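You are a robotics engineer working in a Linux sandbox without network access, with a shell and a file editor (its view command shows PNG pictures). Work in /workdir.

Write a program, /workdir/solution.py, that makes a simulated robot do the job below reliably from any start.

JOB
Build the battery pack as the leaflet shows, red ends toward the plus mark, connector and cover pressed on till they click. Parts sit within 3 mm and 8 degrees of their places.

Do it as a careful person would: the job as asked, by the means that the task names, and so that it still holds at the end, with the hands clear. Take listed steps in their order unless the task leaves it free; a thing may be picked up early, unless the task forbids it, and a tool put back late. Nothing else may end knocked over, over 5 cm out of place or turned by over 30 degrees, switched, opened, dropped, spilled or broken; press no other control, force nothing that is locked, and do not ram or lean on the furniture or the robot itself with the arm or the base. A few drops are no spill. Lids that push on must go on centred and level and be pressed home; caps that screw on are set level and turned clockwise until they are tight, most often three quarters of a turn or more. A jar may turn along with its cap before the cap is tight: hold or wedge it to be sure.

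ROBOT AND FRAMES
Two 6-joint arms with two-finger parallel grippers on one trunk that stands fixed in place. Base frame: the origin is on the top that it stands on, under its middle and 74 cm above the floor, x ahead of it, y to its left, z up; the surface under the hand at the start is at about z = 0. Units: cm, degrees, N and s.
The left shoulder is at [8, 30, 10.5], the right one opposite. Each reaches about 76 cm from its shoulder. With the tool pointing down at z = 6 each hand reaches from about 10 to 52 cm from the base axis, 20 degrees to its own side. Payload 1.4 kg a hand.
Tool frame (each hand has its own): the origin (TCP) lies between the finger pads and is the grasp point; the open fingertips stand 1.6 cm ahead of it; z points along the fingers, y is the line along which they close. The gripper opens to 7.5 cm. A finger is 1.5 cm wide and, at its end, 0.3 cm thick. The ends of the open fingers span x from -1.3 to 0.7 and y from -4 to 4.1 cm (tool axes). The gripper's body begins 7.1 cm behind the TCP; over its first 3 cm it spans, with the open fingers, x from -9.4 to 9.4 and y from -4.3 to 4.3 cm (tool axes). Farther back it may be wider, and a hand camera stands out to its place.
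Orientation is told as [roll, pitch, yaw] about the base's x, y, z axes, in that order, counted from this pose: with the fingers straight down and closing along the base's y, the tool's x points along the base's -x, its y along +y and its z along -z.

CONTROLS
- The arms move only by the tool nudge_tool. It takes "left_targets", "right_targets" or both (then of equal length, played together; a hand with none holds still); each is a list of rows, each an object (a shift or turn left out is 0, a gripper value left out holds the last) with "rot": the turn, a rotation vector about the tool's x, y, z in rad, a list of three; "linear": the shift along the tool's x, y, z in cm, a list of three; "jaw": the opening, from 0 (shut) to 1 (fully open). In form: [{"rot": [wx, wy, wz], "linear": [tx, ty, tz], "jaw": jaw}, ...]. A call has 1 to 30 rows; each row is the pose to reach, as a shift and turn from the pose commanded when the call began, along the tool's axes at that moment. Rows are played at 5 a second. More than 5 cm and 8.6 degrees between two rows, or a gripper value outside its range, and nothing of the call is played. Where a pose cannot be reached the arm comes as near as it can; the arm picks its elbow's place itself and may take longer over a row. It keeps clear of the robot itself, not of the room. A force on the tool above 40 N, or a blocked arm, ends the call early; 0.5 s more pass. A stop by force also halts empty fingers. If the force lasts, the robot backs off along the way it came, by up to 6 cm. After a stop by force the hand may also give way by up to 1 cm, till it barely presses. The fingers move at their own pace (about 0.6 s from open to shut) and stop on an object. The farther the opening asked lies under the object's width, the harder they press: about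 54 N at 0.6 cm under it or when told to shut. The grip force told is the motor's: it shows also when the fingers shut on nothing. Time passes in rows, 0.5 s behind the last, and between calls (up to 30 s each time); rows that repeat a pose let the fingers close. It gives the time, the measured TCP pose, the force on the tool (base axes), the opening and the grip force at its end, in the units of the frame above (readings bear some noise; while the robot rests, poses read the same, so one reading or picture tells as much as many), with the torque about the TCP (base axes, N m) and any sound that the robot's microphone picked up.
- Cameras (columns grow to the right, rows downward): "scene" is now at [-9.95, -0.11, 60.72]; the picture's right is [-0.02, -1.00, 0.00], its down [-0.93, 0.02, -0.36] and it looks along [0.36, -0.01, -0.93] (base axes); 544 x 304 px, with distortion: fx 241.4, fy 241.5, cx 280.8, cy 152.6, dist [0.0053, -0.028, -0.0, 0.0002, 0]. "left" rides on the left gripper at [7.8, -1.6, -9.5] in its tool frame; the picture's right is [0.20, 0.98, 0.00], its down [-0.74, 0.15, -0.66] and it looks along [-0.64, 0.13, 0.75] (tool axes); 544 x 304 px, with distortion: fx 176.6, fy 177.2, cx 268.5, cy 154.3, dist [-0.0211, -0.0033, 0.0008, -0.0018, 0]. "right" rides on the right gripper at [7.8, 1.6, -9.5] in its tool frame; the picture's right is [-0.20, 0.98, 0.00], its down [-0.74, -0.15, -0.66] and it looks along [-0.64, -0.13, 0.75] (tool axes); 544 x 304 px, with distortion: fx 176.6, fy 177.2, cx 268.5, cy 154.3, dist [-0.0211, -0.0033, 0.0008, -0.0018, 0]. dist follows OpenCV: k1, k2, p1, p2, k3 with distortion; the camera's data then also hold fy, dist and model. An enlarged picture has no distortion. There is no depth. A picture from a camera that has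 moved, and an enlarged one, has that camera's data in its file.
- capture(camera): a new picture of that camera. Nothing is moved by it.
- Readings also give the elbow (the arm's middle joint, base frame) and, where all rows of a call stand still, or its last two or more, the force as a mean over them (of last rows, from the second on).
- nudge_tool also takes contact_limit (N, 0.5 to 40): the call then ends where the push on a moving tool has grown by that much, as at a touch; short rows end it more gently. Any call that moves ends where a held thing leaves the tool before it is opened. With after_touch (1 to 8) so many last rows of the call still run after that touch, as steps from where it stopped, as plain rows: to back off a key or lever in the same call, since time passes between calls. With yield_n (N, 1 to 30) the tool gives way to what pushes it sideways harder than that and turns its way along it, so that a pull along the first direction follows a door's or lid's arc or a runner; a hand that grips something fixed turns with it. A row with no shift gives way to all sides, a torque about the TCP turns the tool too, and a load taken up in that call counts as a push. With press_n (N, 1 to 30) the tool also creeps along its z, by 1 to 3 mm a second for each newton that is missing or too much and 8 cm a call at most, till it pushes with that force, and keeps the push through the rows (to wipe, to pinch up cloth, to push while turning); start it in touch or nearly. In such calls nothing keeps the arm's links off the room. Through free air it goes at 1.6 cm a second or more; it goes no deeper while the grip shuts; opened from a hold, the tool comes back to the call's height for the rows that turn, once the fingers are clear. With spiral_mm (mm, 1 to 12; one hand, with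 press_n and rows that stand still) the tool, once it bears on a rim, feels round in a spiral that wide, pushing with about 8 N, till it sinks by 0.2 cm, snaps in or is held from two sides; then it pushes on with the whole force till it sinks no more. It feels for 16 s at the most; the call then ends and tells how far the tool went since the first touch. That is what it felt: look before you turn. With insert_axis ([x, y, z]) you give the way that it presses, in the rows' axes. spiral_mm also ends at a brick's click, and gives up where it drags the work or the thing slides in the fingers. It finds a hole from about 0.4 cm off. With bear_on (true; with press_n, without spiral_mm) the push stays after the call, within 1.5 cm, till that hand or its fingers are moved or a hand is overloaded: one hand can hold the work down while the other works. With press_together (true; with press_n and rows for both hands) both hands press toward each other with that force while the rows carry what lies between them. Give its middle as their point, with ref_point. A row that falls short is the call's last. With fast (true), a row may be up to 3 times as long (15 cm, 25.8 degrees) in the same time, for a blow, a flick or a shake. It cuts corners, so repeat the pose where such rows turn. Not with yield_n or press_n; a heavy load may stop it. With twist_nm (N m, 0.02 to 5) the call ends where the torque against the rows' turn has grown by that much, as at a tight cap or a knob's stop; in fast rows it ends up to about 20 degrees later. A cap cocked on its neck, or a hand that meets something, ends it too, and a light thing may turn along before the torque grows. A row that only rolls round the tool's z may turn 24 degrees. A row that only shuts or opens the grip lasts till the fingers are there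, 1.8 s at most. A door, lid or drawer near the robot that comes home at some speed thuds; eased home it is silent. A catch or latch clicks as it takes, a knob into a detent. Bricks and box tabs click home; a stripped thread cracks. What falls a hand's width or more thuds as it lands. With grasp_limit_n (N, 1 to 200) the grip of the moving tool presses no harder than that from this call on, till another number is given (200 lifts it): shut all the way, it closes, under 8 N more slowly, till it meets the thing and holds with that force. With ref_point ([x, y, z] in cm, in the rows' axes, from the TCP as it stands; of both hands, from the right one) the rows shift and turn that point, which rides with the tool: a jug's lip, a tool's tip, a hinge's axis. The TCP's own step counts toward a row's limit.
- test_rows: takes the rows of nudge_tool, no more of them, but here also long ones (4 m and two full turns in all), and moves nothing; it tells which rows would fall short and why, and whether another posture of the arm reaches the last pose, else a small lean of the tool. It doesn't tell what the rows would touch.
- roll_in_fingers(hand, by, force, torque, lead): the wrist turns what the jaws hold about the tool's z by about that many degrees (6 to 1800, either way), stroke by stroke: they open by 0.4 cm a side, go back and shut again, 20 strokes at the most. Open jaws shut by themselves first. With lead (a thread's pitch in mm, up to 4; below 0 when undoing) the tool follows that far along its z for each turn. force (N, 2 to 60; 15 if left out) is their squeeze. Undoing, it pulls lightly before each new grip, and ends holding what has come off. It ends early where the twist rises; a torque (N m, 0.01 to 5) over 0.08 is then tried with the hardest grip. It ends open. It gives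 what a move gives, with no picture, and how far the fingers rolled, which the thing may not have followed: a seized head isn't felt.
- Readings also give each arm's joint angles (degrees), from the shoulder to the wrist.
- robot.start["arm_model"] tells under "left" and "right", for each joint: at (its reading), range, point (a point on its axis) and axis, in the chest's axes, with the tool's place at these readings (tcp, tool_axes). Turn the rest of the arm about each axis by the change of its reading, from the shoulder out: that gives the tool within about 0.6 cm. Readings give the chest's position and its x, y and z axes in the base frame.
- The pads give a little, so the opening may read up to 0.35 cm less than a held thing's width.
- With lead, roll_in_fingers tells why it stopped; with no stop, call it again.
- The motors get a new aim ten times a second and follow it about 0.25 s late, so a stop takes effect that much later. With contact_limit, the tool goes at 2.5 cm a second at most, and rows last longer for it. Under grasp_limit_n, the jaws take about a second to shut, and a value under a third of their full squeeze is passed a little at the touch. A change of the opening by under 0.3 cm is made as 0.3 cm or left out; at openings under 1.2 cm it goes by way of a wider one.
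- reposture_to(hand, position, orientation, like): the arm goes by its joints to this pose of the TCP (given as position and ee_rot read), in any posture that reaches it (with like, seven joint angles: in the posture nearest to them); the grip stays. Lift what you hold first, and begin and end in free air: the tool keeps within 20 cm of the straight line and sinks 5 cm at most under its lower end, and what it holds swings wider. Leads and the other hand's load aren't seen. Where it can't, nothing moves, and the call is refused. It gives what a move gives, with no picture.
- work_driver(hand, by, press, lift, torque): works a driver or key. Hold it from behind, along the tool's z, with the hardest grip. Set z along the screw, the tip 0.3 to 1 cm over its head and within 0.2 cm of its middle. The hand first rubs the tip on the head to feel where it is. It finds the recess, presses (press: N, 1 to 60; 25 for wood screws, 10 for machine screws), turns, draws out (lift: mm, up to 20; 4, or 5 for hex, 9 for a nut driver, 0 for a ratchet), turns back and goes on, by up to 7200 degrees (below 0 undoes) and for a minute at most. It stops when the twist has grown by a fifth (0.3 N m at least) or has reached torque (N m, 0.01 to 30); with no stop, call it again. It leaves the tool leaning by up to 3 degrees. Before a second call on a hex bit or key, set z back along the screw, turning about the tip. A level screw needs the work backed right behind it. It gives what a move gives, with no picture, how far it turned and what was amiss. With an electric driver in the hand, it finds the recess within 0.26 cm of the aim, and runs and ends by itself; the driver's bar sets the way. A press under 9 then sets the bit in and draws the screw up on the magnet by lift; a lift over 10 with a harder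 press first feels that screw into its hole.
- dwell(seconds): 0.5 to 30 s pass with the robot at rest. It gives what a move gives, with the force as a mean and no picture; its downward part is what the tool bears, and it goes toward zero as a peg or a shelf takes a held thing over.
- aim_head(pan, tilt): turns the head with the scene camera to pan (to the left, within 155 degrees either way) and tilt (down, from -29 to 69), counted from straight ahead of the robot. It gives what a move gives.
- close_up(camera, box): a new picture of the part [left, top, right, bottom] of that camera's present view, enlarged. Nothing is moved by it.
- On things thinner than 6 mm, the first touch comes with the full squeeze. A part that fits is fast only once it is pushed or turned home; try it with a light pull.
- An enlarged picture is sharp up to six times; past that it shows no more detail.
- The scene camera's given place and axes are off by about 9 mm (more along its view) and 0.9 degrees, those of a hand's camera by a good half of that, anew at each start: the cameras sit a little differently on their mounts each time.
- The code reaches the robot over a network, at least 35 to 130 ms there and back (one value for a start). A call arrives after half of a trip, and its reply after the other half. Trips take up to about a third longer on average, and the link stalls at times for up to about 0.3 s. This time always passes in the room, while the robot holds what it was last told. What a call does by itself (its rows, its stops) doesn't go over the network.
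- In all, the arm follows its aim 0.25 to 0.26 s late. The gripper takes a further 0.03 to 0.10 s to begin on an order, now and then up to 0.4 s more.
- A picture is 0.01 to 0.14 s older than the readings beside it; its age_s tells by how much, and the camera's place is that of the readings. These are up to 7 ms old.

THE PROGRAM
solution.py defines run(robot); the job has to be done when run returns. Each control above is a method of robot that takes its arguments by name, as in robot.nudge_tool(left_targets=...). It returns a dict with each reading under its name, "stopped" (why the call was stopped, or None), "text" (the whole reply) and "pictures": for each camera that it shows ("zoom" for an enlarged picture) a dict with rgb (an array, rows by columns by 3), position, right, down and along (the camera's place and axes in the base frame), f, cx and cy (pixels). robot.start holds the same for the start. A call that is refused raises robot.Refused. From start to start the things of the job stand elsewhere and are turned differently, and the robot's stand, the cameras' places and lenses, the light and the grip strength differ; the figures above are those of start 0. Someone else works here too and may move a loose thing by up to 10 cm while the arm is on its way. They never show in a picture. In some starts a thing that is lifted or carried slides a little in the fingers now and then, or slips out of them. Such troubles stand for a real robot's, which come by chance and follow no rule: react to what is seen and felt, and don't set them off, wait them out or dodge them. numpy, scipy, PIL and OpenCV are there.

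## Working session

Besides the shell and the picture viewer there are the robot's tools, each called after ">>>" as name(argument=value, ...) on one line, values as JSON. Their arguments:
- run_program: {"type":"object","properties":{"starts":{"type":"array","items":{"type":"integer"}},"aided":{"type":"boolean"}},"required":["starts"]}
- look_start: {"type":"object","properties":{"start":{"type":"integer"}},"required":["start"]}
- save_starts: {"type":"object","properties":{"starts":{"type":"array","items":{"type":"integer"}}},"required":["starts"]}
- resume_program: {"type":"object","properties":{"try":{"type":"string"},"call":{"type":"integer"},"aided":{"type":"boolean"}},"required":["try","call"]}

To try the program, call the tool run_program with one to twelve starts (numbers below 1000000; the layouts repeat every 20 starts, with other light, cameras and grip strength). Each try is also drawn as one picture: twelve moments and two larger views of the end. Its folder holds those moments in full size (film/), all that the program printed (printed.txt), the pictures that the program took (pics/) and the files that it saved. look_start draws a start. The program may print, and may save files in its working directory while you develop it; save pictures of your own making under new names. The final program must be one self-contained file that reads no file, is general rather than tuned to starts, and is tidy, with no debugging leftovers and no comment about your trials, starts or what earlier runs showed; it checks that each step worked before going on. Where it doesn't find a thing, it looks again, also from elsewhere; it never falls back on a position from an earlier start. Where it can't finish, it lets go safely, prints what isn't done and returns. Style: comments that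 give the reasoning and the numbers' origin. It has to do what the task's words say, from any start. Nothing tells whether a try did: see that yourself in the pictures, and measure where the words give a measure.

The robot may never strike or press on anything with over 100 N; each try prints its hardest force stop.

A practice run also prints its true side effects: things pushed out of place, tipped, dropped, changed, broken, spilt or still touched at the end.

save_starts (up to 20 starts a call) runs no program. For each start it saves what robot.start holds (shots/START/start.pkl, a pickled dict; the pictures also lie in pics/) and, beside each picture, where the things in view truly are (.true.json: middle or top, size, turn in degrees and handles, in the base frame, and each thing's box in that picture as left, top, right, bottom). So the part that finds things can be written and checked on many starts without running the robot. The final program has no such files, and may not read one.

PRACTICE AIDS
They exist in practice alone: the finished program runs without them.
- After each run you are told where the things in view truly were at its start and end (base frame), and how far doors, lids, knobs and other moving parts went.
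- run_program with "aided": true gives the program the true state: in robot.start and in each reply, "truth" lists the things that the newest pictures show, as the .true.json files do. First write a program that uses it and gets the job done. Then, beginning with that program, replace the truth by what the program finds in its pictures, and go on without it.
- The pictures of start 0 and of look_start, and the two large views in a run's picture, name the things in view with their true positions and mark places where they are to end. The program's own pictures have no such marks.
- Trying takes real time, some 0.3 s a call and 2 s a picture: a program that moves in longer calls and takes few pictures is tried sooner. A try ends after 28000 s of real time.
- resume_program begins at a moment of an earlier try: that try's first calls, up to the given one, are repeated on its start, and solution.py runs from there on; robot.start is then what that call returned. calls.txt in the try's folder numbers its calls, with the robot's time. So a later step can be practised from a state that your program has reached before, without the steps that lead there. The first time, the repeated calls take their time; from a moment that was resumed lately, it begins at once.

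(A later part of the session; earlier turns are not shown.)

>>> run_program(starts=[0,1,2,3,6,8,10,12,13,15,16,19], aided=true)

```text
start 0: the program ran to its end; ended at 744 s after 527 calls; force stops 0; side effects: none; picture: runs/032_start0/film.png
truly, at the start (base frame, cm): battery cell middle [15.9, 22.5, 1.5], turned 90.0 degrees; battery cell middle [15.9, 17.9, 1.5], turned 90.0 degrees; battery cell middle [15.9, 13.3, 1.5], turned 90.0 degrees; battery cell middle [15.9, 8.7, 1.5], turned 90.0 degrees; battery cell middle [15.9, 4.1, 1.5], turned 90.0 degrees; battery cell middle [15.4, -2.8, 1.4], turned 92.0 degrees; blue contact plate middle [15.9, -16.9, 1.4], turned -90.0 degrees; white contact plate middle [15.9, -6.5, 1.4], turned -90.0 degrees; white contact plate middle [15.9, -22.1, 1.4], turned -90.0 degrees; red contact plate middle [15.9, -11.7, 1.4], turned -90.0 degrees; protection board middle [0.6, -16.3, 0.9], turned 78.0 degrees; battery connector middle [36.0, -4.7, 0.8], turned -18.0 degrees; battery cover middle [38.2, 11.1, 0.6], turned -87.0 degrees; lid hinge middle [28.9, 36.0, 1.4], turned 0.0 degrees; lid hinge middle [28.9, 41.0, 1.4], turned 0.0 degrees; flat battery middle [37.4, 46.0, 1.3], turned -90.0 degrees
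truly, at the end (base frame, cm): battery connector middle [28.3, -12.3, 2.0], turned -91.0 degrees; battery cover middle [28.3, 0.0, 2.8], turned -90.0 degrees; processor middle [21.4, 51.8, 1.0], turned 0.0 degrees; radio card middle [21.4, 45.0, 1.0], turned -90.0 degrees; speaker middle [28.9, 52.5, 1.4], turned -90.0 degrees; memory stick middle [14.6, 39.8, 1.0], turned -90.0 degrees; speaker middle [28.9, 47.3, 1.4], turned -90.0 degrees; port board middle [21.4, 38.5, 1.3], turned -90.0 degrees; lid hinge middle [28.9, 41.0, 1.4], turned 0.0 degrees; coin cell middle [21.4, 33.0, 1.0], turned -90.0 degrees; lid hinge middle [28.9, 36.0, 1.4], turned 0.0 degrees; flat battery middle [37.4, 46.0, 1.3], turned -90.0 degrees; leaflet middle [54.3, 74.0, 13.3], turned -90.0 degrees

start 1: the program ran to its end; ended at 725 s after 509 calls; force stops 0; side effects: none; picture: runs/032_start1/film.png
truly, at the start (base frame, cm): battery cell middle [25.9, 22.5, 1.5], turned 90.0 degrees; battery cell middle [25.9, 17.9, 1.5], turned 90.0 degrees; battery cell middle [25.9, 13.3, 1.5], turned 90.0 degrees; battery cell middle [25.9, 8.7, 1.5], turned 90.0 degrees; battery cell middle [25.9, 4.1, 1.5], turned 90.0 degrees; battery cell middle [25.9, -0.5, 1.5], turned 90.0 degrees; blue contact plate middle [25.9, -16.9, 1.4], turned -90.0 degrees; white contact plate middle [25.9, -22.1, 1.4], turned -90.0 degrees; red contact plate middle [25.9, -11.7, 1.4], turned -90.0 degrees; protection board middle [43.1, -19.0, 0.9], turned -109.0 degrees; battery connector middle [43.5, 13.5, 0.8], turned -179.0 degrees; battery cover middle [50.0, 9.8, 0.6], turned -92.0 degrees; lid hinge middle [38.9, 36.0, 1.4], turned 0.0 degrees; coin cell middle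 [31.4, 33.0, 1.0], turned -90.0 degrees; lid hinge middle [38.9, 41.0, 1.4], turned 0.0 degrees; port board middle [31.4, 38.5, 1.3], turned -90.0 degrees
truly, at the end (base frame, cm): battery connector middle [38.3, -12.3, 2.0], turned 90.0 degrees; battery cover middle [38.3, 0.0, 2.8], turned -90.0 degrees; memory stick middle [24.6, 50.0, 1.0], turned -90.0 degrees; processor middle [31.4, 51.8, 1.0], turned 0.0 degrees; memory stick middle [24.6, 39.8, 1.0], turned -90.0 degrees; radio card middle [31.4, 45.0, 1.0], turned -90.0 degrees; port board middle [31.4, 38.5, 1.3], turned -90.0 degrees; speaker middle [38.9, 52.5, 1.4], turned -90.0 degrees; speaker middle [38.9, 47.3, 1.4], turned -90.0 degrees; coin cell middle [31.4, 33.0, 1.0], turned -90.0 degrees; lid hinge middle [38.9, 41.0, 1.4], turned 0.0 degrees; lid hinge middle [38.9, 36.0, 1.4], turned 0.0 degrees; flat battery middle [47.4, 46.0, 1.3], turned -90.0 degrees

start 2: the program ran to its end; ended at 817 s after 578 calls; force stops 0; side effects: none; picture: runs/032_start2/film.png
truly, at the start (base frame, cm): battery cell middle [25.9, 27.5, 1.5], turned 90.0 degrees; battery cell middle [25.9, 22.9, 1.5], turned 90.0 degrees; battery cell middle [25.9, 18.3, 1.5], turned 90.0 degrees; battery cell middle [25.9, 13.7, 1.5], turned 90.0 degrees; battery cell middle [25.9, 9.1, 1.5], turned 90.0 degrees; battery cell middle [26.2, 2.2, 1.4], turned 90.0 degrees; blue contact plate middle [25.9, -11.9, 1.4], turned -90.0 degrees; white contact plate middle [25.9, -17.1, 1.4], turned -90.0 degrees; protection board middle [37.7, -15.1, 0.9], turned 0.0 degrees; battery connector middle [51.6, -5.5, 0.8], turned -139.0 degrees; battery cover middle [48.5, 14.1, 0.6], turned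 -82.0 degrees; lid hinge middle [38.9, 41.0, 1.4], turned 0.0 degrees; coin cell middle [31.4, 38.0, 1.0], turned -90.0 degrees; port board middle [31.4, 43.5, 1.3], turned -90.0 degrees; lid hinge middle [38.9, 46.0, 1.4], turned 0.0 degrees; radio card middle [31.4, 50.0, 1.0], turned -90.0 degrees
truly, at the end (base frame, cm): battery cell middle [36.8, 4.9, 2.1], turned 0.0 degrees; battery connector middle [38.3, -7.3, 2.0], turned 90.0 degrees; battery cover middle [38.3, 5.0, 2.8], turned -90.0 degrees; memory stick middle [24.6, 55.0, 1.0], turned -90.0 degrees; memory stick middle [24.6, 44.8, 1.0], turned -90.0 degrees; radio card middle [31.4, 50.0, 1.0], turned -90.0 degrees; processor middle [31.4, 56.8, 1.0], turned 0.0 degrees; port board middle [31.4, 43.5, 1.3], turned -90.0 degrees; coin cell middle [31.4, 38.0, 1.0], turned -90.0 degrees; speaker middle [38.9, 52.3, 1.4], turned -90.0 degrees; speaker middle [38.9, 57.5, 1.4], turned -90.0 degrees; lid hinge middle [38.9, 46.0, 1.4], turned 0.0 degrees; lid hinge middle [38.9, 41.0, 1.4], turned 0.0 degrees; flat battery middle [47.4, 51.0, 1.3], turned -90.0 degrees

start 3: the program ran to its end; ended at 744 s after 558 calls; force stops 0; side effects: none; picture: runs/032_start3/film.png
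truly, at the start (base frame, cm): battery cell middle [25.9, 22.5, 1.5], turned 90.0 degrees; battery cell middle [25.9, 17.9, 1.5], turned 90.0 degrees; battery cell middle [25.9, 13.3, 1.5], turned 90.0 degrees; battery cell middle [25.9, 8.7, 1.5], turned 90.0 degrees; battery cell middle [25.9, 4.1, 1.5], turned 90.0 degrees; battery cell middle [25.9, -0.5, 1.5], turned 90.0 degrees; blue contact plate middle [25.9, -16.9, 1.4], turned -90.0 degrees; white contact plate middle [25.9, -22.1, 1.4], turned -90.0 degrees; protection board middle [36.6, -27.7, 0.9], turned -44.0 degrees; battery connector middle [35.3, -18.3, 0.8], turned 131.0 degrees; battery cover middle [47.6, 3.3, 0.6], turned -91.0 degrees; lid hinge middle [38.9, 36.0, 1.4], turned 0.0 degrees; coin cell middle [31.4, 33.0, 1.0], turned -90.0 degrees; lid hinge middle [38.9, 41.0, 1.4], turned 0.0 degrees; port board middle [31.4, 38.5, 1.3], turned -90.0 degrees; speaker middle [38.9, 47.3, 1.4], turned -90.0 degrees
truly, at the end (base frame, cm): battery connector middle [38.3, -12.3, 2.0], turned 90.0 degrees; battery cover middle [38.3, 0.0, 2.8], turned -90.0 degrees; memory stick middle [24.6, 50.0, 1.0], turned -90.0 degrees; memory stick middle [24.6, 39.8, 1.0], turned -90.0 degrees; processor middle [31.4, 51.8, 1.0], turned 0.0 degrees; radio card middle [31.4, 45.0, 1.0], turned -90.0 degrees; port board middle [31.4, 38.5, 1.3], turned -90.0 degrees; speaker middle [38.9, 52.5, 1.4], turned -90.0 degrees; speaker middle [38.9, 47.3, 1.4], turned -90.0 degrees; coin cell middle [31.4, 33.0, 1.0], turned -90.0 degrees; lid hinge middle [38.9, 41.0, 1.4], turned 0.0 degrees; lid hinge middle [38.9, 36.0, 1.4], turned 0.0 degrees; flat battery middle [47.4, 46.0, 1.3], turned -90.0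 degrees

start 6: the program ran to its end; ended at 731 s after 520 calls; force stops 0; side effects: none; picture: runs/032_start6/film.png
truly, at the start (base frame, cm): battery cell middle [25.9, 27.5, 1.5], turned 90.0 degrees; battery cell middle [25.9, 22.9, 1.5], turned 90.0 degrees; battery cell middle [25.9, 18.3, 1.5], turned 90.0 degrees; battery cell middle [25.9, 13.7, 1.5], turned 90.0 degrees; battery cell middle [25.9, 9.1, 1.5], turned 90.0 degrees; battery cell middle [25.9, 4.5, 1.5], turned 90.0 degrees; blue contact plate middle [25.9, -11.9, 1.4], turned -90.0 degrees; white contact plate middle [25.9, -17.1, 1.4], turned -90.0 degrees; red contact plate middle [25.9, -6.7, 1.4], turned -90.0 degrees; protection board middle [42.8, -21.6, 0.9], turned -32.0 degrees; battery connector middle [32.9, -23.0, 0.8], turned -138.0 degrees; battery cover middle [47.7, 19.5, 0.6], turned -81.0 degrees; lid hinge middle [38.9, 41.0, 1.4], turned 0.0 degrees; coin cell middle [31.4, 38.0, 1.0], turned -90.0 degrees; port board middle [31.4, 43.5, 1.3], turned -90.0 degrees; lid hinge middle [38.9, 46.0, 1.4], turned 0.0 degrees
truly, at the end (base frame, cm): battery connector middle [38.3, -7.3, 2.0], turned -90.0 degrees; battery cover middle [38.3, 5.0, 2.8], turned -90.0 degrees; memory stick middle [24.6, 55.0, 1.0], turned -90.0 degrees; memory stick middle [24.6, 44.8, 1.0], turned -90.0 degrees; radio card middle [31.4, 50.0, 1.0], turned -90.0 degrees; processor middle [31.4, 56.8, 1.0], turned 0.0 degrees; port board middle [31.4, 43.5, 1.3], turned -90.0 degrees; coin cell middle [31.4, 38.0, 1.0], turned -90.0 degrees; speaker middle [38.9, 52.3, 1.4], turned -90.0 degrees; speaker middle [38.9, 57.5, 1.4], turned -90.0 degrees; lid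 hinge middle [38.9, 46.0, 1.4], turned 0.0 degrees; lid hinge middle [38.9, 41.0, 1.4], turned 0.0 degrees; flat battery middle [47.4, 51.0, 1.3], turned -90.0 degrees

start 8: the program ran to its end; ended at 828 s after 626 calls; force stops 0; side effects: none; picture: runs/032_start8/film.png
truly, at the start (base frame, cm): battery cell middle [25.9, 12.5, 1.5], turned 90.0 degrees; battery cell middle [25.9, 7.9, 1.5], turned 90.0 degrees; battery cell middle [25.9, 3.3, 1.5], turned 90.0 degrees; battery cell middle [25.9, -1.3, 1.5], turned 90.0 degrees; battery cell middle [25.9, -5.9, 1.5], turned 90.0 degrees; battery cell middle [25.9, -10.5, 1.5], turned 90.0 degrees; blue contact plate middle [25.9, -26.9, 1.4], turned -90.0 degrees; white contact plate middle [25.9, -16.5, 1.4], turned -90.0 degrees; white contact plate middle [25.9, -32.1, 1.4], turned -90.0 degrees; red contact plate middle [25.9, -21.7, 1.4], turned -90.0 degrees; protection board middle [31.6, -39.7, 0.9], turned 166.0 degrees; battery connector middle [51.6, -22.3, 0.8], turned -7.0 degrees; battery cover middle [48.0, -5.2, 0.6], turned 82.0 degrees; lid hinge middle [38.9, 31.0, 1.4], turned 0.0 degrees; lid hinge middle [38.9, 26.0, 1.4], turned 0.0 degrees; speaker middle [38.9, 37.3, 1.4], turned -90.0 degrees
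truly, at the end (base frame, cm): battery connector middle [38.3, -22.3, 2.0], turned 89.0 degrees; battery cover middle [38.3, -10.0, 2.8], turned -90.0 degrees; memory stick middle [24.6, 40.0, 1.0], turned -90.0 degrees; processor middle [31.4, 41.8, 1.0], turned 0.0 degrees; radio card middle [31.4, 35.0, 1.0], turned -90.0 degrees; memory stick middle [24.6, 29.8, 1.0], turned -90.0 degrees; speaker middle [38.9, 42.5, 1.4], turned -90.0 degrees; speaker middle [38.9, 37.3, 1.4], turned -90.0 degrees; port board middle [31.4, 28.5, 1.3], turned -90.0 degrees; lid hinge middle [38.9, 31.0, 1.4], turned 0.0 degrees; coin cell middle [31.4, 23.0, 1.0], turned -90.0 degrees; lid hinge middle [38.9, 26.0, 1.4], turned 0.0 degrees; flat battery middle [47.4, 36.0, 1.3], turned -90.0 degrees
the connector doesn't go into its seat

start 10: the program ran to its end; ended at 755 s after 532 calls; force stops 1, the hardest at 41 N; side effects: none; picture: runs/032_start10/film.png
truly, at the start (base frame, cm): battery cell middle [20.9, 17.5, 1.5], turned 90.0 degrees; battery cell middle [20.9, 12.9, 1.5], turned 90.0 degrees; battery cell middle [21.3, 8.3, 1.5], turned 90.0 degrees; battery cell middle [20.9, 3.7, 1.5], turned 90.0 degrees; battery cell middle [20.9, -0.9, 1.5], turned 90.0 degrees; battery cell middle [20.9, -5.5, 1.5], turned 90.0 degrees; blue contact plate middle [20.9, -21.9, 1.4], turned -90.0 degrees; white contact plate middle [20.9, -11.5, 1.4], turned -90.0 degrees; white contact plate middle [20.9, -27.1, 1.4], turned -90.0 degrees; red contact plate middle [20.9, -16.7, 1.4], turned -90.0 degrees; protection board middle [34.1, -25.4, 0.9], turned 1.0 degrees; battery connector middle [26.9, -33.5, 0.8], turned -146.0 degrees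; battery cover middle [42.2, 6.8, 0.6], turned -86.0 degrees; lid hinge middle [33.9, 31.0, 1.4], turned 0.0 degrees; lid hinge middle [33.9, 36.0, 1.4], turned 0.0 degrees; flat battery middle [42.4, 41.0, 1.3], turned -90.0 degrees
truly, at the end (base frame, cm): battery connector middle [33.3, -17.3, 2.0], turned -91.0 degrees; battery cover middle [33.3, -5.0, 2.8], turned -90.0 degrees; memory stick middle [19.6, 45.0, 1.0], turned -90.0 degrees; processor middle [26.4, 46.8, 1.0], turned 0.0 degrees; radio card middle [26.4, 40.0, 1.0], turned -90.0 degrees; memory stick middle [19.6, 34.8, 1.0], turned -90.0 degrees; speaker middle [33.9, 47.5, 1.4], turned -90.0 degrees; speaker middle [33.9, 42.3, 1.4], turned -90.0 degrees; port board middle [26.4, 33.5, 1.3], turned -90.0 degrees; lid hinge middle [33.9, 36.0, 1.4], turned 0.0 degrees; coin cell middle [26.4, 28.0, 1.0], turned -90.0 degrees; lid hinge middle [33.9, 31.0, 1.4], turned 0.0 degrees; flat battery middle [42.4, 41.0, 1.3], turned -90.0 degrees

start 12: the program ran to its end; ended at 664 s after 467 calls; force stops 0; side effects: none; picture: runs/032_start12/film.png
truly, at the start (base frame, cm): battery cell middle [20.9, 22.5, 1.5], turned 90.0 degrees; battery cell middle [20.9, 17.9, 1.5], turned 90.0 degrees; battery cell middle [20.9, 13.3, 1.5], turned 90.0 degrees; battery cell middle [20.8, 8.7, 1.5], turned 90.0 degrees; battery cell middle [20.9, 4.1, 1.5], turned 90.0 degrees; battery cell middle [20.9, -0.5, 1.5], turned 90.0 degrees; blue contact plate middle [20.9, -16.9, 1.4], turned -90.0 degrees; white contact plate middle [20.9, -6.5, 1.4], turned -90.0 degrees; white contact plate middle [20.9, -22.1, 1.4], turned -90.0 degrees; red contact plate middle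 [20.9, -11.7, 1.4], turned -90.0 degrees; protection board middle [33.4, -23.6, 0.9], turned 29.0 degrees; battery connector middle [8.2, 2.0, 0.8], turned 35.0 degrees; battery cover middle [43.9, 9.0, 0.6], turned -90.0 degrees; lid hinge middle [33.9, 36.0, 1.4], turned 0.0 degrees; lid hinge middle [33.9, 41.0, 1.4], turned 0.0 degrees; coin cell middle [26.4, 33.0, 1.0], turned -90.0 degrees
truly, at the end (base frame, cm): battery connector middle [33.3, -12.3, 2.0], turned -90.0 degrees; battery cover middle [33.3, 0.0, 2.8], turned -90.0 degrees; memory stick middle [19.6, 50.0, 1.0], turned -90.0 degrees; processor middle [26.4, 51.8, 1.0], turned 0.0 degrees; memory stick middle [19.6, 39.8, 1.0], turned -90.0 degrees; radio card middle [26.4, 45.0, 1.0], turned -90.0 degrees; port board middle [26.4, 38.5, 1.3], turned -90.0 degrees; speaker middle [33.9, 52.5, 1.4], turned -90.0 degrees; speaker middle [33.9, 47.3, 1.4], turned -90.0 degrees; lid hinge middle [33.9, 41.0, 1.4], turned 0.0 degrees; coin cell middle [26.4, 33.0, 1.0], turned -90.0 degrees; lid hinge middle [33.9, 36.0, 1.4], turned 0.0 degrees; flat battery middle [42.4, 46.0, 1.3], turned -90.0 degrees

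start 13: the program ran to its end; ended at 1462 s after 1156 calls; force stops 0; side effects: pack cover is still touched; picture: runs/032_start13/film.png
truly, at the start (base frame, cm): battery cell middle [25.9, 27.5, 1.5], turned 90.0 degrees; battery cell middle [25.9, 22.9, 1.5], turned 90.0 degrees; battery cell middle [25.9, 18.3, 1.5], turned 90.0 degrees; battery cell middle [25.9, 13.7, 1.5], turned 90.0 degrees; battery cell middle [25.9, 9.1, 1.5], turned 90.0 degrees; battery cell middle [25.6, 2.6, 1.4], turned 86.0 degrees; white contact plate middle [25.9, -17.1, 1.4], turned -90.0 degrees; protection board middle [36.4, -21.8, 0.9], turned -100.0 degrees; battery connector middle [26.9, -28.6, 0.8], turned 124.0 degrees; battery cover middle [48.3, 15.2, 0.6], turned -89.0 degrees; lid hinge middle [38.9, 41.0, 1.4], turned 0.0 degrees; coin cell middle [31.4, 38.0, 1.0], turned -90.0 degrees; port board middle [31.4, 43.5, 1.3], turned -90.0 degrees; lid hinge middle [38.9, 46.0, 1.4], turned 0.0 degrees; memory stick middle [24.6, 44.8, 1.0], turned -90.0 degrees; radio card middle [31.4, 50.0, 1.0], turned -90.0 degrees
truly, at the end (base frame, cm): battery cell middle [36.8, 5.0, 2.1], turned 0.0 degrees; battery cell middle [36.9, 12.0, 2.1], turned -180.0 degrees; battery cell middle [36.8, -2.1, 2.1], turned 1.0 degrees; battery connector middle [38.3, -7.3, 2.0], turned 90.0 degrees; battery cover middle [38.5, 5.9, 5.1], turned -90.0 degrees; leaflet middle [64.1, 8.7, 13.3], turned -89.0 degrees; coin cell middle [31.4, 38.0, 1.0], turned -90.0 degrees; lid hinge middle [38.9, 41.0, 1.4], turned 0.0 degrees; port board middle [31.4, 43.5, 1.3], turned -90.0 degrees; lid hinge middle [38.9, 46.0, 1.4], turned 0.0 degrees; memory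 stick middle [24.6, 44.8, 1.0], turned -90.0 degrees; radio card middle [31.4, 50.0, 1.0], turned -90.0 degrees
the connector doesn't go into its seat
the connector doesn't go into its seat
the cover doesn't go into its seat
the cover doesn't go into its seat
a pose is out of reach
a pose is out of reach
Trouble('a pose is out of reach')

start 15: the program ran to its end; ended at 681 s after 474 calls; force stops 0; side effects: none; picture: runs/032_start15/film.png
truly, at the start (base frame, cm): battery cell middle [25.9, 22.5, 1.5], turned 90.0 degrees; battery cell middle [25.9, 17.9, 1.5], turned 90.0 degrees; battery cell middle [25.9, 13.3, 1.5], turned 90.0 degrees; battery cell middle [25.9, 8.7, 1.5], turned 90.0 degrees; battery cell middle [25.9, 4.1, 1.5], turned 90.0 degrees; battery cell middle [25.9, -0.5, 1.5], turned 90.0 degrees; blue contact plate middle [25.9, -16.9, 1.4], turned -90.0 degrees; white contact plate middle [25.9, -6.5, 1.4], turned -90.0 degrees; white contact plate middle [25.9, -22.1, 1.4], turned -90.0 degrees; red contact plate middle [25.9, -11.7, 1.4], turned -90.0 degrees; protection board middle [39.0, -22.3, 0.9], turned -16.0 degrees; battery connector middle [51.3, -27.4, 0.8], turned -12.0 degrees; battery cover middle [48.5, 10.5, 0.6], turned -96.0 degrees; lid hinge middle [38.9, 36.0, 1.4], turned 0.0 degrees; coin cell middle [31.4, 33.0, 1.0], turned -90.0 degrees; lid hinge middle [38.9, 41.0, 1.4], turned 0.0 degrees
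truly, at the end (base frame, cm): battery cell middle [36.9, 7.2, 2.1], turned 0.0 degrees; battery connector middle [38.3, -12.3, 2.0], turned 90.0 degrees; battery cover middle [38.3, 0.0, 2.8], turned -90.0 degrees; memory stick middle [24.6, 50.0, 1.0], turned -90.0 degrees; memory stick middle [24.6, 39.8, 1.0], turned -90.0 degrees; processor middle [31.4, 51.8, 1.0], turned 0.0 degrees; radio card middle [31.4, 45.0, 1.0], turned -90.0 degrees; port board middle [31.4, 38.5, 1.3], turned -90.0 degrees; speaker middle [38.9, 52.5, 1.4], turned -90.0 degrees; speaker middle [38.9, 47.3, 1.4], turned -90.0 degrees; coin cell middle [31.4, 33.0, 1.0], turned -90.0 degrees; lid hinge middle [38.9, 41.0, 1.4], turned 0.0 degrees; lid hinge middle [38.9, 36.0, 1.4], turned 0.0 degrees; flat battery middle [47.4, 46.0, 1.3], turned -90.0 degrees

start 16: the program ran to its end; ended at 759 s after 568 calls; force stops 1, the hardest at 40 N; side effects: none; picture: runs/032_start16/film.png
truly, at the start (base frame, cm): battery cell middle [25.9, 22.5, 1.5], turned 90.0 degrees; battery cell middle [25.9, 17.9, 1.5], turned 90.0 degrees; battery cell middle [25.6, 13.3, 1.5], turned 90.0 degrees; battery cell middle [25.9, 8.7, 1.5], turned 90.0 degrees; battery cell middle [25.9, 4.1, 1.5], turned 90.0 degrees; battery cell middle [26.0, -0.5, 1.5], turned 90.0 degrees; blue contact plate middle [25.9, -16.9, 1.4], turned -90.0 degrees; white contact plate middle [25.9, -6.5, 1.4], turned -90.0 degrees; white contact plate middle [25.9, -22.1, 1.4], turned -90.0 degrees; red contact plate middle [25.9, -11.7, 1.4], turned -90.0 degrees; protection board middle [45.2, -14.7, 1.2], turned -115.0 degrees; battery connector middle [34.3, -18.3, 0.8],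 turned -54.0 degrees; battery cover middle [47.6, 10.7, 0.6], turned -90.0 degrees; lid hinge middle [38.9, 36.0, 1.4], turned 0.0 degrees; coin cell middle [31.4, 33.0, 1.0], turned -90.0 degrees; lid hinge middle [38.9, 41.0, 1.4], turned 0.0 degrees
truly, at the end (base frame, cm): protection board middle [40.6, -0.1, 2.1], turned -90.0 degrees; battery connector middle [38.3, -12.3, 2.0], turned -90.0 degrees; battery cover middle [38.3, 0.0, 2.8], turned -90.0 degrees; memory stick middle [24.6, 50.0, 1.0], turned -90.0 degrees; memory stick middle [24.6, 39.8, 1.0], turned -90.0 degrees; processor middle [31.4, 51.8, 1.0], turned 0.0 degrees; radio card middle [31.4, 45.0, 1.0], turned -90.0 degrees; port board middle [31.4, 38.5, 1.3], turned -90.0 degrees; speaker middle [38.9, 52.5, 1.4], turned -90.0 degrees; speaker middle [38.9, 47.3, 1.4], turned -90.0 degrees; coin cell middle [31.4, 33.0, 1.0], turned -90.0 degrees; lid hinge middle [38.9, 41.0, 1.4], turned 0.0 degrees; lid hinge middle [38.9, 36.0, 1.4], turned 0.0 degrees; flat battery middle [47.4, 46.0, 1.3], turned -90.0 degrees

start 19: the program ran to its end; ended at 421 s after 376 calls; force stops 0; side effects: none; picture: runs/032_start19/film.png
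truly, at the start (base frame, cm): battery cell middle [20.9, 17.5, 1.5], turned 90.0 degrees; battery cell middle [20.9, 12.9, 1.5], turned 90.0 degrees; battery cell middle [20.9, 8.3, 1.5], turned 90.0 degrees; battery cell middle [20.9, 3.7, 1.5], turned 90.0 degrees; battery cell middle [20.9, -0.9, 1.5], turned 90.0 degrees; battery cell middle [20.9, -5.5, 1.5], turned 90.0 degrees; blue contact plate middle [20.9, -21.9, 1.4], turned -90.0 degrees; white contact plate middle [20.9, -11.5, 1.4], turned -90.0 degrees; white contact plate middle [20.9, -27.1, 1.4], turned -90.0 degrees; red contact plate middle [20.9, -16.7, 1.4], turned -90.0 degrees; protection board middle [1.8, -13.0, 0.9], turned -32.0 degrees; battery connector middle [38.5, -33.7, 0.8], turned 22.0 degrees; battery cover middle [43.4, 17.9, 0.7], turned -94.0 degrees; lid hinge middle [33.9, 31.0, 1.4], turned 0.0 degrees; lid hinge middle [33.9, 36.0, 1.4], turned 0.0 degrees; flat battery middle [42.4, 41.0, 1.3], turned -90.0 degrees
truly, at the end (base frame, cm): battery cell middle [20.9, 17.5, 1.5], turned 90.0 degrees; battery cell middle [20.9, 12.9, 1.5], turned 90.0 degrees; battery cell middle [20.9, 8.3, 1.5], turned 90.0 degrees; battery cell middle [20.9, 3.7, 1.5], turned 90.0 degrees; battery cell middle [20.9, -0.9, 1.5], turned 90.0 degrees; battery cell middle [20.9, -5.5, 1.5], turned 90.0 degrees; blue contact plate middle [20.9, -21.9, 1.4], turned -90.0 degrees; white contact plate middle [20.9, -11.5, 1.4], turned -90.0 degrees; white contact plate middle [20.9, -27.1, 1.4], turned -90.0 degrees; red contact plate middle [20.9, -16.7, 1.4], turned -90.0 degrees; protection board middle [1.8, -13.0, 0.9], turned -32.0 degrees; battery connector middle [38.5, -33.7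, 0.8], turned 22.0 degrees; battery cover middle [43.4, 17.9, 0.7], turned -94.0 degrees; memory stick middle [19.6, 45.0, 1.0], turned -90.0 degrees; processor middle [26.4, 46.8, 1.0], turned 0.0 degrees; radio card middle [26.4, 40.0, 1.0], turned -90.0 degrees
the board isn't where it was
the board isn't where it was
no board is to be seen
no board is to be seen
no board is to be seen
no board is to be seen
```

```bash
cd /workdir; cat dev/tr.py | head -40; for s in 0 1 2 3 6 8 10 12 13 15 16; do echo "== $s"; awk '/plan .* connector/{f=1} f' runs/032_start$s/notes.txt | grep -E "plan|left \[|seated|heard|press |TROUBLE|stop" | sed -E 's/plan ([a-z]+ [a-z]+).*grasp.*\] (\[.*\]) (detour )?seat.*/\1 \2 \3/; s/.*press \[.*\] \[ *([-0-9.]+) +([-0-9.]+) +([-0-9.]+) *\]/F\3/; s/.*heard: */H:/; s/\[[0-9]+\] left \[ *([-0-9.]+) +([-0-9.]+) +([-0-9.]+).*/L\3/; s/.*seated [a-z]+ \[ *([-0-9.]+) +([-0-9.]+) +([-0-9.]+).*/S\3/' | cut -c1-60 | tr '\n' ' ' | cut -c1-1100; echo; done
```

```text
"per-part table of an aided run: estimate against truth. tr.py run [start] [all]"
import sys,pickle,glob,re,numpy as np
np.set_printoptions(precision=2,suppress=True,linewidth=200,floatmode='fixed',sign=' ')
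CASE={0:(28.6,0),1:(38.6,0),2:(38.6,5),3:(38.6,0),4:(38.6,0),5:(38.6,5),6:(38.6,5),7:(38.6,-10),8:(38.6,-10),9:(38.6,0),10:(33.6,-5),11:(33.6,0),12:(33.6,0),13:(38.6,5),14:(33.6,-5),15:(38.6,0),16:(38.6,0),17:(38.6,0),18:(38.6,10),19:(33.6,-5)}
def f(v): return ' '.join('%+.1f'%x for x in v)
def mine(r): return [t for t in r.get('truth',[]) if re.search('^battery|contact plate|protection',t['name'])]
def table(d,every):
    C=pickle.load(open(d+'/calls.pkl','rb'));c=CASE[int(d.split('start')[1])%20];J=np.array([c[0]-.35,c[1],0])
    L=open(d+'/notes.txt').read().split('\n');plans=[i for i,l in enumerate(L) if '] plan ' in l]+[len(L)]
    num=lambda l:int(re.match(r'\[(\d+)',l)[1])
    first={}
    for _,_,r in C[:16]:
        for t in mine(r): first[(t['name'],round(t['centre'][1]))]=t
    for a,b in zip(plans,plans[1:]):
        T='\n'.join(L[a:b]);n0=num(L[a]);n1=num(L[b]) if b<len(L) else len(C)
        m=re.search(r'plan (\w)\w+ ([a-z ]+) \[([^\]]*)\].*seat \[([^\]]*)',L[a]);name=m[2];seat=np.array(m[4].split(),float);src=np.array(m[3].split(),float)
        odd=[re.sub(r'.*(TROUBLE|heard:|stopped|Error)',r'\1',l)[:70] for l in L[a:b] if re.search('TROUBLE|heard: (?!snap)|stopped in row(?!.*it sank)|Error',l)]
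        if '] pick' not in T:
            if odd: print(n0,odd)
            continue
        key=name.split()[0];errs=[];t0=None
        def near(r,p):
            c=[t for t in mine(r) if key in t['name'].split()[-1 if 'plate' not in name else 0]]
            return min(c,key=lambda t:np.linalg.norm(t['centre']-J-p)) if c else None
        for i in range(n0,n1):
            n,k,r=C[i]
            if n=='close_up' and r.get('est'):
                P=r['est'][0][1]@r['est'][0][2];t=near(r,P[:3,3])
                if t: errs.append(np.r_[(t['centre']-J-P[:3,3])@P[:3,:3],(t['tilt']+45)%90-45])
            if n=='close_up' and t0 is None: t0=near(r,src)
        last=[r for n,k,r in C[n0:n1] if n=='close_up'];t=last and near(last[-1],seat)
        end=t['centre']-J-seat if t else np.full(3,9.);tilt=(t['tilt']+45)%90-45 if t else 0
        q=lambda w:re.findall(w+r' [a-z ]+ q(\d\.\d+)',T)
        left=re.findall(r'left \[ *\S+ +\S+ +(\S+)',T);snd=re.findall(r'sound (\S+)$',T,re.M);se=re.findall(r'seated [a-z ]+\[([^\]]*)',T)
        moved=t0 and np.linalg.norm((t0['centre']-J-src)[:2])
        bad=len(left)>2 or 'detour' in L[a] or abs(end).max()>.26 or abs(tilt)>5 or odd or (errs and abs(errs[-1][:3]).max()>.27) or (moved or 0)>1.2
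        if bad or every: print('%3d %s %-7s mv%.1f q%s snd%s held[%s]>[%s] qj%s x%d left%s end[%s]t%d seen z%s %s'%(n0,m[1],name[:7],moved or 0,','.join(re.findall(r'identify [a-z ]+\[\((\S+),',T)[:1]+q('sight_load')[:1]),','.join(snd),f(errs[0]) if errs else '',f(errs[-1]) if errs else '',min(q('sight_jig'),default=''),T.count(' miss '),','.join(left),f(end),tilt,se[0].split()[2] if se else '',odd or ''))
for d in sorted(glob.glob('/workdir/runs/%s*'%sys.argv[1])):
    if len(sys.argv)>2 and sys.argv[2] not in('all',d.split('start')[1]): continue
    print('==',d.split('/')[-1],re.findall(r"end t=\d+",open(d+'/notes.txt').read()));table(d,'all' in sys.argv)
== 0
[435] right connector [ 0.  0. -1.]  L0.65 L0.3 S0.12 [478]    press [-0.03  0.02  0.24  0.17 -0.14  0.01] [0.7, 0 [479]    press [-0.01  0.05  0.09  0.17 -0.14  0.01] [0.0, - [480]    press [ 0.    0.07  0.04  0.36 -0.24  0.02] [3.0, 1 [481]    press [-0.05  0.11  0.01  0.86 -0.34  0.02] [2.8, 0 H:snap [482]    press [-0.02  0.1  -0.12  1.36 -0.54  0.03] [1.5, 0 [484] left cover [ 0.  0. -1.]  L0.24 S0.23 [517]    press [-0.03  0.02  0.34 -0.18  0.05  0.06] [-0.3,  [518]    press [-0.05 -0.04  0.04 -0.27  0.04  0.07] [0.6, - [519]    press [-0.05 -0.03 -0.01 -0.38 -0.38  0.07] [2.0, - [520]    press [ 0.02  0.04 -0.06 -0.8  -0.89  0.17] [0.4, 0 [521]    press [ 0.01  0.04 -0.14 -0.8  -1.    0.07] [-0.2,  H:snap [522]    press [-0.01  0.03 -0.24 -1.11 -1.32  0.18] [-0.4,  

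== 1
[365] left connector [-0.   -0.14 -0.99] detour  [383] right connector [ 0.  0. -1.]  L0.14 S0.17 [414]    press [-0.02  0.05  0.19  0.15 -0.27 -0.15] [-0.4,  [415]    press [ 0.02  0.05 -0.18  0.23 -0.37 -0.14] [2.4, 1 [416]    press [ 0.04  0.07 -0.27  0.43 -0.28 -0.15] [2.3, 2 [417]    press [ 0.01  0.18 -0.31  0.91 -0.7  -0.14] [1.8, 2 [418]    press [ 0.    0.2  -0.38  1.38 -1.02 -0.14] [1.2, 0 [419]    press [ 0.02  0.19 -0.43  1.56 -1.33 -0.13] [2.5, 1 [420]    press [-0.06  0.32 -0.48  1.84 -1.45 -0.03] [0.5, - [421]    press [-0.06  0.32 -0.53  2.01 -1.76 -0.02] [0.1, - [422]    press [-0.02  0.24 -0.62  2.12 -1.67 -0.12] [0.9, 0 [423]    press [-0.24  0.34 -0.75  2.53 -1.48  0.08] [1.4, - [424]    press [-0.23  0.3  -0.8   2.63 -1.49 -0.02] [-0.6,  [425]    press [-0.32  0.29 -1.15  2.73 -1.29 -0.03] [-1.1,  [426]    press [-0.32  0.27 -1.19  2.83 -1.29 -0.02] [-0.4,  [427]    press [-0.31  0.26 -1.28  2.93 -1.31 -0.12] [-2.3,  L0.2 S0.06 [458]    press [ 0.02  0.08  0.31  0.07 -0.21  0.17] [-0.4,  [459]    press [ 0.01  0.05 -0.09  0.05 -0.32  0.17] [1.2, 1 [460]    press 

== 2
[389] right connector [-0.   -0.42 -0.91] detour  [408] right connector [ 0.  0. -1.]  L0.12 S0.16 [439]    press [-0.08 -0.08  0.17 -0.09  0.04 -0.1 ] [1.1, 0 [440]    press [ 0.02  0.04 -0.21  0.11 -0.16 -0.09] [-0.4,  [441]    press [ 0.02  0.06 -0.26  0.31 -0.17 -0.09] [3.4, 2 [442]    press [-0.01  0.13 -0.33  0.79 -0.48 -0.08] [2.5, 1 [443]    press [-0.04  0.14 -0.35  1.18 -0.89 -0.08] [1.2, 0 [444]    press [-0.04  0.14 -0.42  1.57 -1.1  -0.07] [2.6, 1 [445]    press [-0.07  0.18 -0.45  1.85 -1.5   0.04] [-0.5,  [446]    press [-0.09  0.24 -0.47  2.05 -1.51  0.15] [0.8, - [447]    press [-0.1   0.27 -0.52  2.35 -1.62  0.16] [1.4, - [448]    press [-0.12  0.25 -0.52  2.94 -1.54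  0.17] [1.9, - [449]    press [-0.13  0.22 -0.57  3.53 -1.76  0.09] [-0.3,  [450]    press [-0.21  0.24 -0.67  3.53 -1.66  0.09] [-0.5,  [451]    press [-0.32  0.15 -1.01  3.45 -1.06  0.08] [0.4, - [452]    press [-0.34  0.13 -1.14  3.75 -0.97 -0.02] [-1.2,  [453]    press [-0.35  0.14 -1.16  3.86 -0.98 -0.02] [-0.7,  L0.24 S0.09 [483]    press [ 0.18  0.16  0.34  0.3  -0.47  0.13] [-1.5,  [484]    pres

== 3
[433] right connector [ 0.  0. -1.]  L0.61 L0.66 L0.31 S0.16 [496]    press [-0.2  -0.04  0.03 -0.21  0.37 -0.01] [1.7, 0 [497]    press [-0.22 -0.01 -0.01 -0.03  0.06  0.09] [1.2, 1 [498]    press [-0.2   0.01 -0.07  0.07  0.06 -0.01] [3.1, 1 [499]    press [-0.23  0.06 -0.12  0.45 -0.25  0.09] [2.4, - [500]    press [-0.24  0.03 -0.19  0.83 -0.75  0.  ] [1.6, 1 H:snap [501]    press [-0.26  0.06 -0.27  0.91 -0.95  0.11] [0.5, - [503] left cover [ 0.28 -0.   -0.96]  L0.15 S0.06 [547]    press [-0.05  0.05  0.25 -0.01 -0.06 -0.08] [0.7, - [548]    press [-0.01  0.1   0.22 -0.22 -0.33  0.01] [2.9, - [549]    press [ 0.    0.06  0.15 -0.43 -0.51  0.07] [1.8, - [550]    press [ 0.    0.07  0.12 -0.65 -0.78  0.06] [-0.4,  [551]    press [ 0.01  0.07  0.09 -0.96 -1.05  0.15] [1.0, - [552]    press [-0.02  0.05  0.02 -1.39 -1.4   0.18] [-1.1,  H:snap [553]    press [-0.09  0.09 -0.1  -1.29 -1.41  0.38] [-1.7,  

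== 6
[394] right connector [ 0.  0. -1.]  L0.13 S0.06 [426]    press [-0.06  0.11  0.22  0.21  0.05  0.03] [0.2, 0 [427]    press [-0.06  0.08 -0.01  0.22  0.06  0.03] [3.4, 2 [428]    press [-0.1   0.11 -0.07  0.59 -0.16  0.04] [2.5, 0 [429]    press [-0.1   0.16 -0.14  0.91 -0.17  0.05] [2.1, 1 [430]    press [-0.11  0.15 -0.25  1.29 -0.38  0.07] [2.9, 1 [431]    press [-0.1   0.21 -0.31  1.79 -0.5   0.08] [1.9, 1 [432]    press [-0.15  0.29 -0.38  2.16 -1.03  0.12] [-0.2,  [433]    press [-0.15  0.3  -0.46  2.67 -1.03  0.13] [2.2, - [434]    press [-0.18  0.32 -0.52  2.84 -1.35  0.15] [-1.2,  [435]    press [-0.13  0.32 -0.56  3.26 -1.26  0.05] [-1.9,  [436]    press [-0.15  0.29 -0.64  3.56 -1.17  0.05] [-0.5,  [437]    press [-0.26  0.23 -0.83  3.58 -0.87  0.03] [-0.7,  [438]    press [-0.35  0.2  -1.18  3.69 -0.77  0.03] [-1.7,  [439]    press [-0.3   0.19 -1.25  4.   -0.58  0.02] [-1.5,  [440]    press [-0.32  0.22 -1.33  4.2  -0.49 -0.09] [-1.9,  L0.08 S0.07 [469]    press [0.01 0.   0.07 0.16 0.1  0.05] [0.3, 0.2, 0. [470]    press [ 0.04  0.03 -0.03  0.26  0.09  0.05] [2.1, 1 [4

== 8
[363] right connector [ 0.  0. -1.]  L0.99 L1.02 L1.02 L1. L1.03 L0.97 L1.03 L0.95 L1.02 L0.98 L1.02 [499] TROUBLE the connector doesn't go into its seat [519] right connector [ 0.  0. -1.]  L0.25 S0.09 [558]    press [-0.02  0.05  0.17  0.   -0.18 -0.14] [-0.3,  [559]    press [ 0.02  0.02  0.08  0.   -0.18 -0.14] [1.2, 0 [560]    press [-0.    0.    0.02  0.2  -0.78 -0.13] [1.2, 0 [561]    press [-0.01  0.07 -0.05  0.29 -1.07 -0.13] [-2.2,  H:snap [562]    press [ 0.01  0.05 -0.2   0.39 -1.17 -0.13] [0.7, - [564] right cover [ 0.14 -0.   -0.99] detour  [581] right cover [-0.14  0.   -0.99]  L0.15 S0.08 [617]    press [ 0.05 -0.03  0.25  0.02 -0.25 -0.11] [-0.2,  [618]    press [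 0.04  0.02  0.17  0.32 -0.25 -0.13] [-1.1,  [619]    press [ 0.01  0.03  0.13  0.53 -0.53 -0.09] [-0.7,  [620]    press [-0.01  0.01  0.06  1.34 -0.71 -0.16] [-0.7,  H:snap [621]    press [-0.05 -0.06 -0.05  1.75 -0.7  -0.17] [-2.7,  

== 10
[397] right connector [ 0.  0. -1.]  L0.27 S0.12 [432]    press [ 0.06  0.06  0.2   0.14 -0.32 -0.04] [1.1, - [433]    press [ 0.05  0.08  0.06  0.24 -0.31 -0.03] [-1.4,  [434]    press [ 0.05  0.11  0.03  0.44 -0.31 -0.03] [2.4, 0 [435]    press [ 0.06  0.15 -0.02  0.83 -0.71 -0.13] [2.4, 0 [436]    press [ 0.04  0.19 -0.04  1.03 -0.9  -0.04] [2.2, 0 [437]    press [ 0.03  0.18 -0.06  1.13 -1.1  -0.04] [2.7, 0 [438]    press [-0.03  0.2  -0.09  1.33 -1.1  -0.03] [1.2, - [439]    press [-0.2   0.22 -0.21  1.52 -0.9   0.07] [1.6, - [440]    press [-0.23  0.13 -0.5   1.61 -0.4  -0.02] [-0.2,  [441]    press [-0.25  0.14 -0.53  1.81 -0.5  -0.02] [0.0, - L0.17 S0.12 [467]    press [ 0.07  0.04  0.19  0.13 -0.35  0.05] [-1.2,  [468]    press [ 0.12  0.05  0.1   0.33 -0.44  0.05] [3.5, 3 [469]    press [ 0.05  0.15  0.05  0.63 -0.63  0.05] [2.8, 1 [470]    press [ 0.1   0.23 -0.03  0.93 -0.62 -0.04] [1.5, 0 [471]    press [ 0.08  0.25 -0.04  1.13 -1.02  0.06] [2.3, 0 [472]    press [ 0.06  0.27 -0.05  1.23 -1.31  0.16] [-1.3,  [473]    press [ 0.04  0.23 -0.07  1.33 -1.31  0.06] [0.2, - [4

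== 12
[375] left connector [-0.14  0.   -0.99]  L0.16 S0.18 [420]    press [-0.04 -0.07  0.31 -0.06 -0.07 -0.08] [0.2, 0 [421]    press [-0.1  -0.16  0.06 -0.25 -0.18 -0.09] [1.0, - [422]    press [ 0.03 -0.1   0.02 -0.43 -0.58 -0.03] [0.6, - [423]    press [ 0.03 -0.08 -0.05 -0.58 -1.39 -0.15] [-0.2,  [424]    press [ 0.   -0.09 -0.1  -0.77 -1.6  -0.18] [0.0, - [425]    press [-0.05 -0.13 -0.14 -0.95 -2.21 -0.31] [-2.3,  [426]    press [-0.05 -0.13 -0.2  -0.83 -2.81 -0.39] [-1.8,  H:snap [427]    press [-0.1  -0.1  -0.29 -1.01 -3.22 -0.42] [-3.3,  [429] left cover [ 0.14 -0.   -0.99]  L0.17 S0.07 [456]    press [ 0.16 -0.05  0.32 -0.28 -0.14  0.31] [1.4, - [457]    press [ 0.14 -0.01  0.08 -0.28 -0.14  0.31] [0.1, 1 [458]    press [ 0.09 -0.05  0.06 -0.76 -0.65  0.29] [0.8, - [459]    press [ 0.1  -0.08 -0.   -1.04 -0.96  0.35] [-0.6,  [460]    press [ 0.07 -0.12 -0.05 -1.32 -1.27  0.41] [0.3, - [461]    press [ 0.12 -0.07 -0.05 -1.51 -1.57  0.46] [0.5, - H:snap [462]    press [ 0.11 -0.   -0.19 -1.69 -1.67  0.48] [-0.8,  

== 13
[492] right connector [ 0.  0. -1.]  L0.8 L0.48 S0.13 [534]    press [-0.04  0.01  0.25 -0.22 -0.04 -0.05] [3.6, 2 [535]    press [-0.07  0.06  0.21  0.07 -0.15 -0.06] [3.7, 2 [536]    press [-0.08  0.06  0.16  0.55 -0.56 -0.06] [1.4, 1 [537]    press [-0.08  0.07  0.12  0.84 -0.77 -0.06] [2.7, 0 [538]    press [-0.08  0.05  0.07  1.23 -1.18 -0.15] [1.3, 0 [539]    press [-0.14  0.14  0.01  1.71 -1.3   0.04] [0.5, 0 [540]    press [-0.14  0.19 -0.04  1.91 -1.31  0.15] [2.7, 0 [541]    press [-0.17  0.2  -0.08  2.5  -1.72  0.16] [-0.4,  [542]    press [-0.16  0.2  -0.08  2.59 -1.63  0.15] [0.7, - [543]    press [-0.19  0.21 -0.14  2.88 -1.84  0.16] [1.1, - [544]    press [-0.23  0.16 -0.22  3.28 -1.55  0.05] [0.4, - [545]    press [-0.33  0.1  -0.39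  3.49 -1.56  0.06] [-0.9,  [546]    press [-0.37  0.1  -0.72  3.3  -1.15  0.05] [-0.1,  [547]    press [-0.37  0.1  -0.77  3.6  -1.16 -0.05] [-1.0,  [548]    press [-0.39  0.07 -0.78  3.6  -1.07 -0.06] [-0.7,  L0.26 S0.14 [577]    press [ 0.01  0.09  0.31  0.1  -0.33 -0.02] [0.9, 0 [578]    press [-0.04  0.11  0.23  0.3  -0.34 -0.03] [2.7,

== 15
[388] right connector [ 0.  0. -1.]  L0.17 S0.06 [420]    press [ 0.01 -0.04  0.29  0.11 -0.12 -0.2 ] [0.5, 0 [421]    press [ 0.05 -0.03 -0.02  0.1  -0.22 -0.19] [0.4, 0 [422]    press [ 0.01  0.02 -0.06  0.38 -0.63 -0.2 ] [2.9, 1 [423]    press [ 0.04  0.02 -0.13  0.49 -0.53 -0.29] [1.5, 1 [424]    press [-0.01  0.06 -0.17  0.96 -0.94 -0.29] [3.2, 1 H:snap [425]    press [-0.02  0.09 -0.28  1.15 -1.05 -0.18] [1.8, - [427] left cover [ 0.14 -0.   -0.99]  L0.04 S0.2 [463]    press [ 0.02 -0.09  0.33 -0.24 -0.25  0.14] [-0.1,  [464]    press [ 0.05 -0.08  0.03 -0.34 -0.46  0.17] [2.0, - [465]    press [ 0.04 -0.07 -0.02 -0.81 -0.87  0.15] [1.7, - [466]    press [ 0.02 -0.05 -0.06 -0.91 -0.98  0.17] [0.8, - [467]    press [ 0.01 -0.05 -0.1  -1.1  -1.18  0.21] [0.6, - [468]    press [ 0.01 -0.06 -0.14 -1.49 -1.49  0.28] [0.0, - H:snap [469]    press [-0.03 -0.06 -0.29 -1.77 -1.7   0.33] [-1.0,  

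== 16
[407] right connector [ 0.  0. -1.]  L0.2 S0.1 [435]    press [ 0.05  0.05  0.26  0.03 -0.25  0.06] [-0.3,  [436]    press [ 0.08  0.06 -0.05  0.13 -0.24  0.06] [1.4, 2 [437]    press [ 0.05  0.09 -0.14  0.23 -0.33  0.06] [3.1, 0 [438]    press [ 0.06  0.14 -0.18  0.43 -0.32  0.16] [3.5, 0 [439]    press [ 0.03  0.18 -0.3   0.83 -0.81  0.08] [1.0, 0 [440]    press [ 0.04  0.22 -0.35  1.23 -0.99  0.09] [2.2, 0 [441]    press [ 0.03  0.23 -0.41  1.64 -1.07  0.1 ] [1.5, - [442]    press [ 0.05  0.25 -0.45  1.94 -1.36  0.11] [1.7, - [443]    press [ 0.01  0.25 -0.52  2.14 -1.65  0.13] [0.7, - [444]    press [-0.05  0.27 -0.62  2.24 -1.44  0.12] [0.0, - [445]    press [-0.15  0.21 -0.84  2.55 -1.22  0.11] [0.2, - [446]    press [-0.19  0.18 -1.16  2.44 -0.83  0.1 ] [-1.5,  [447]    press [-0.18  0.18 -1.2   2.74 -0.82 -0.  ] [-1.7,  [448]    ! nudge_tool stops so far: 1, the hardest at 40 N | [449]    ! reposture_to stops so far: 1, the hardest at 40 N [449]    press [-0.69  0.08  0.06  3.64 -0.02 -0.15] [0.6, 0 [450]    ! nudge_tool stops so far: 1, the hardest at 40 N [450]    press [-0
```

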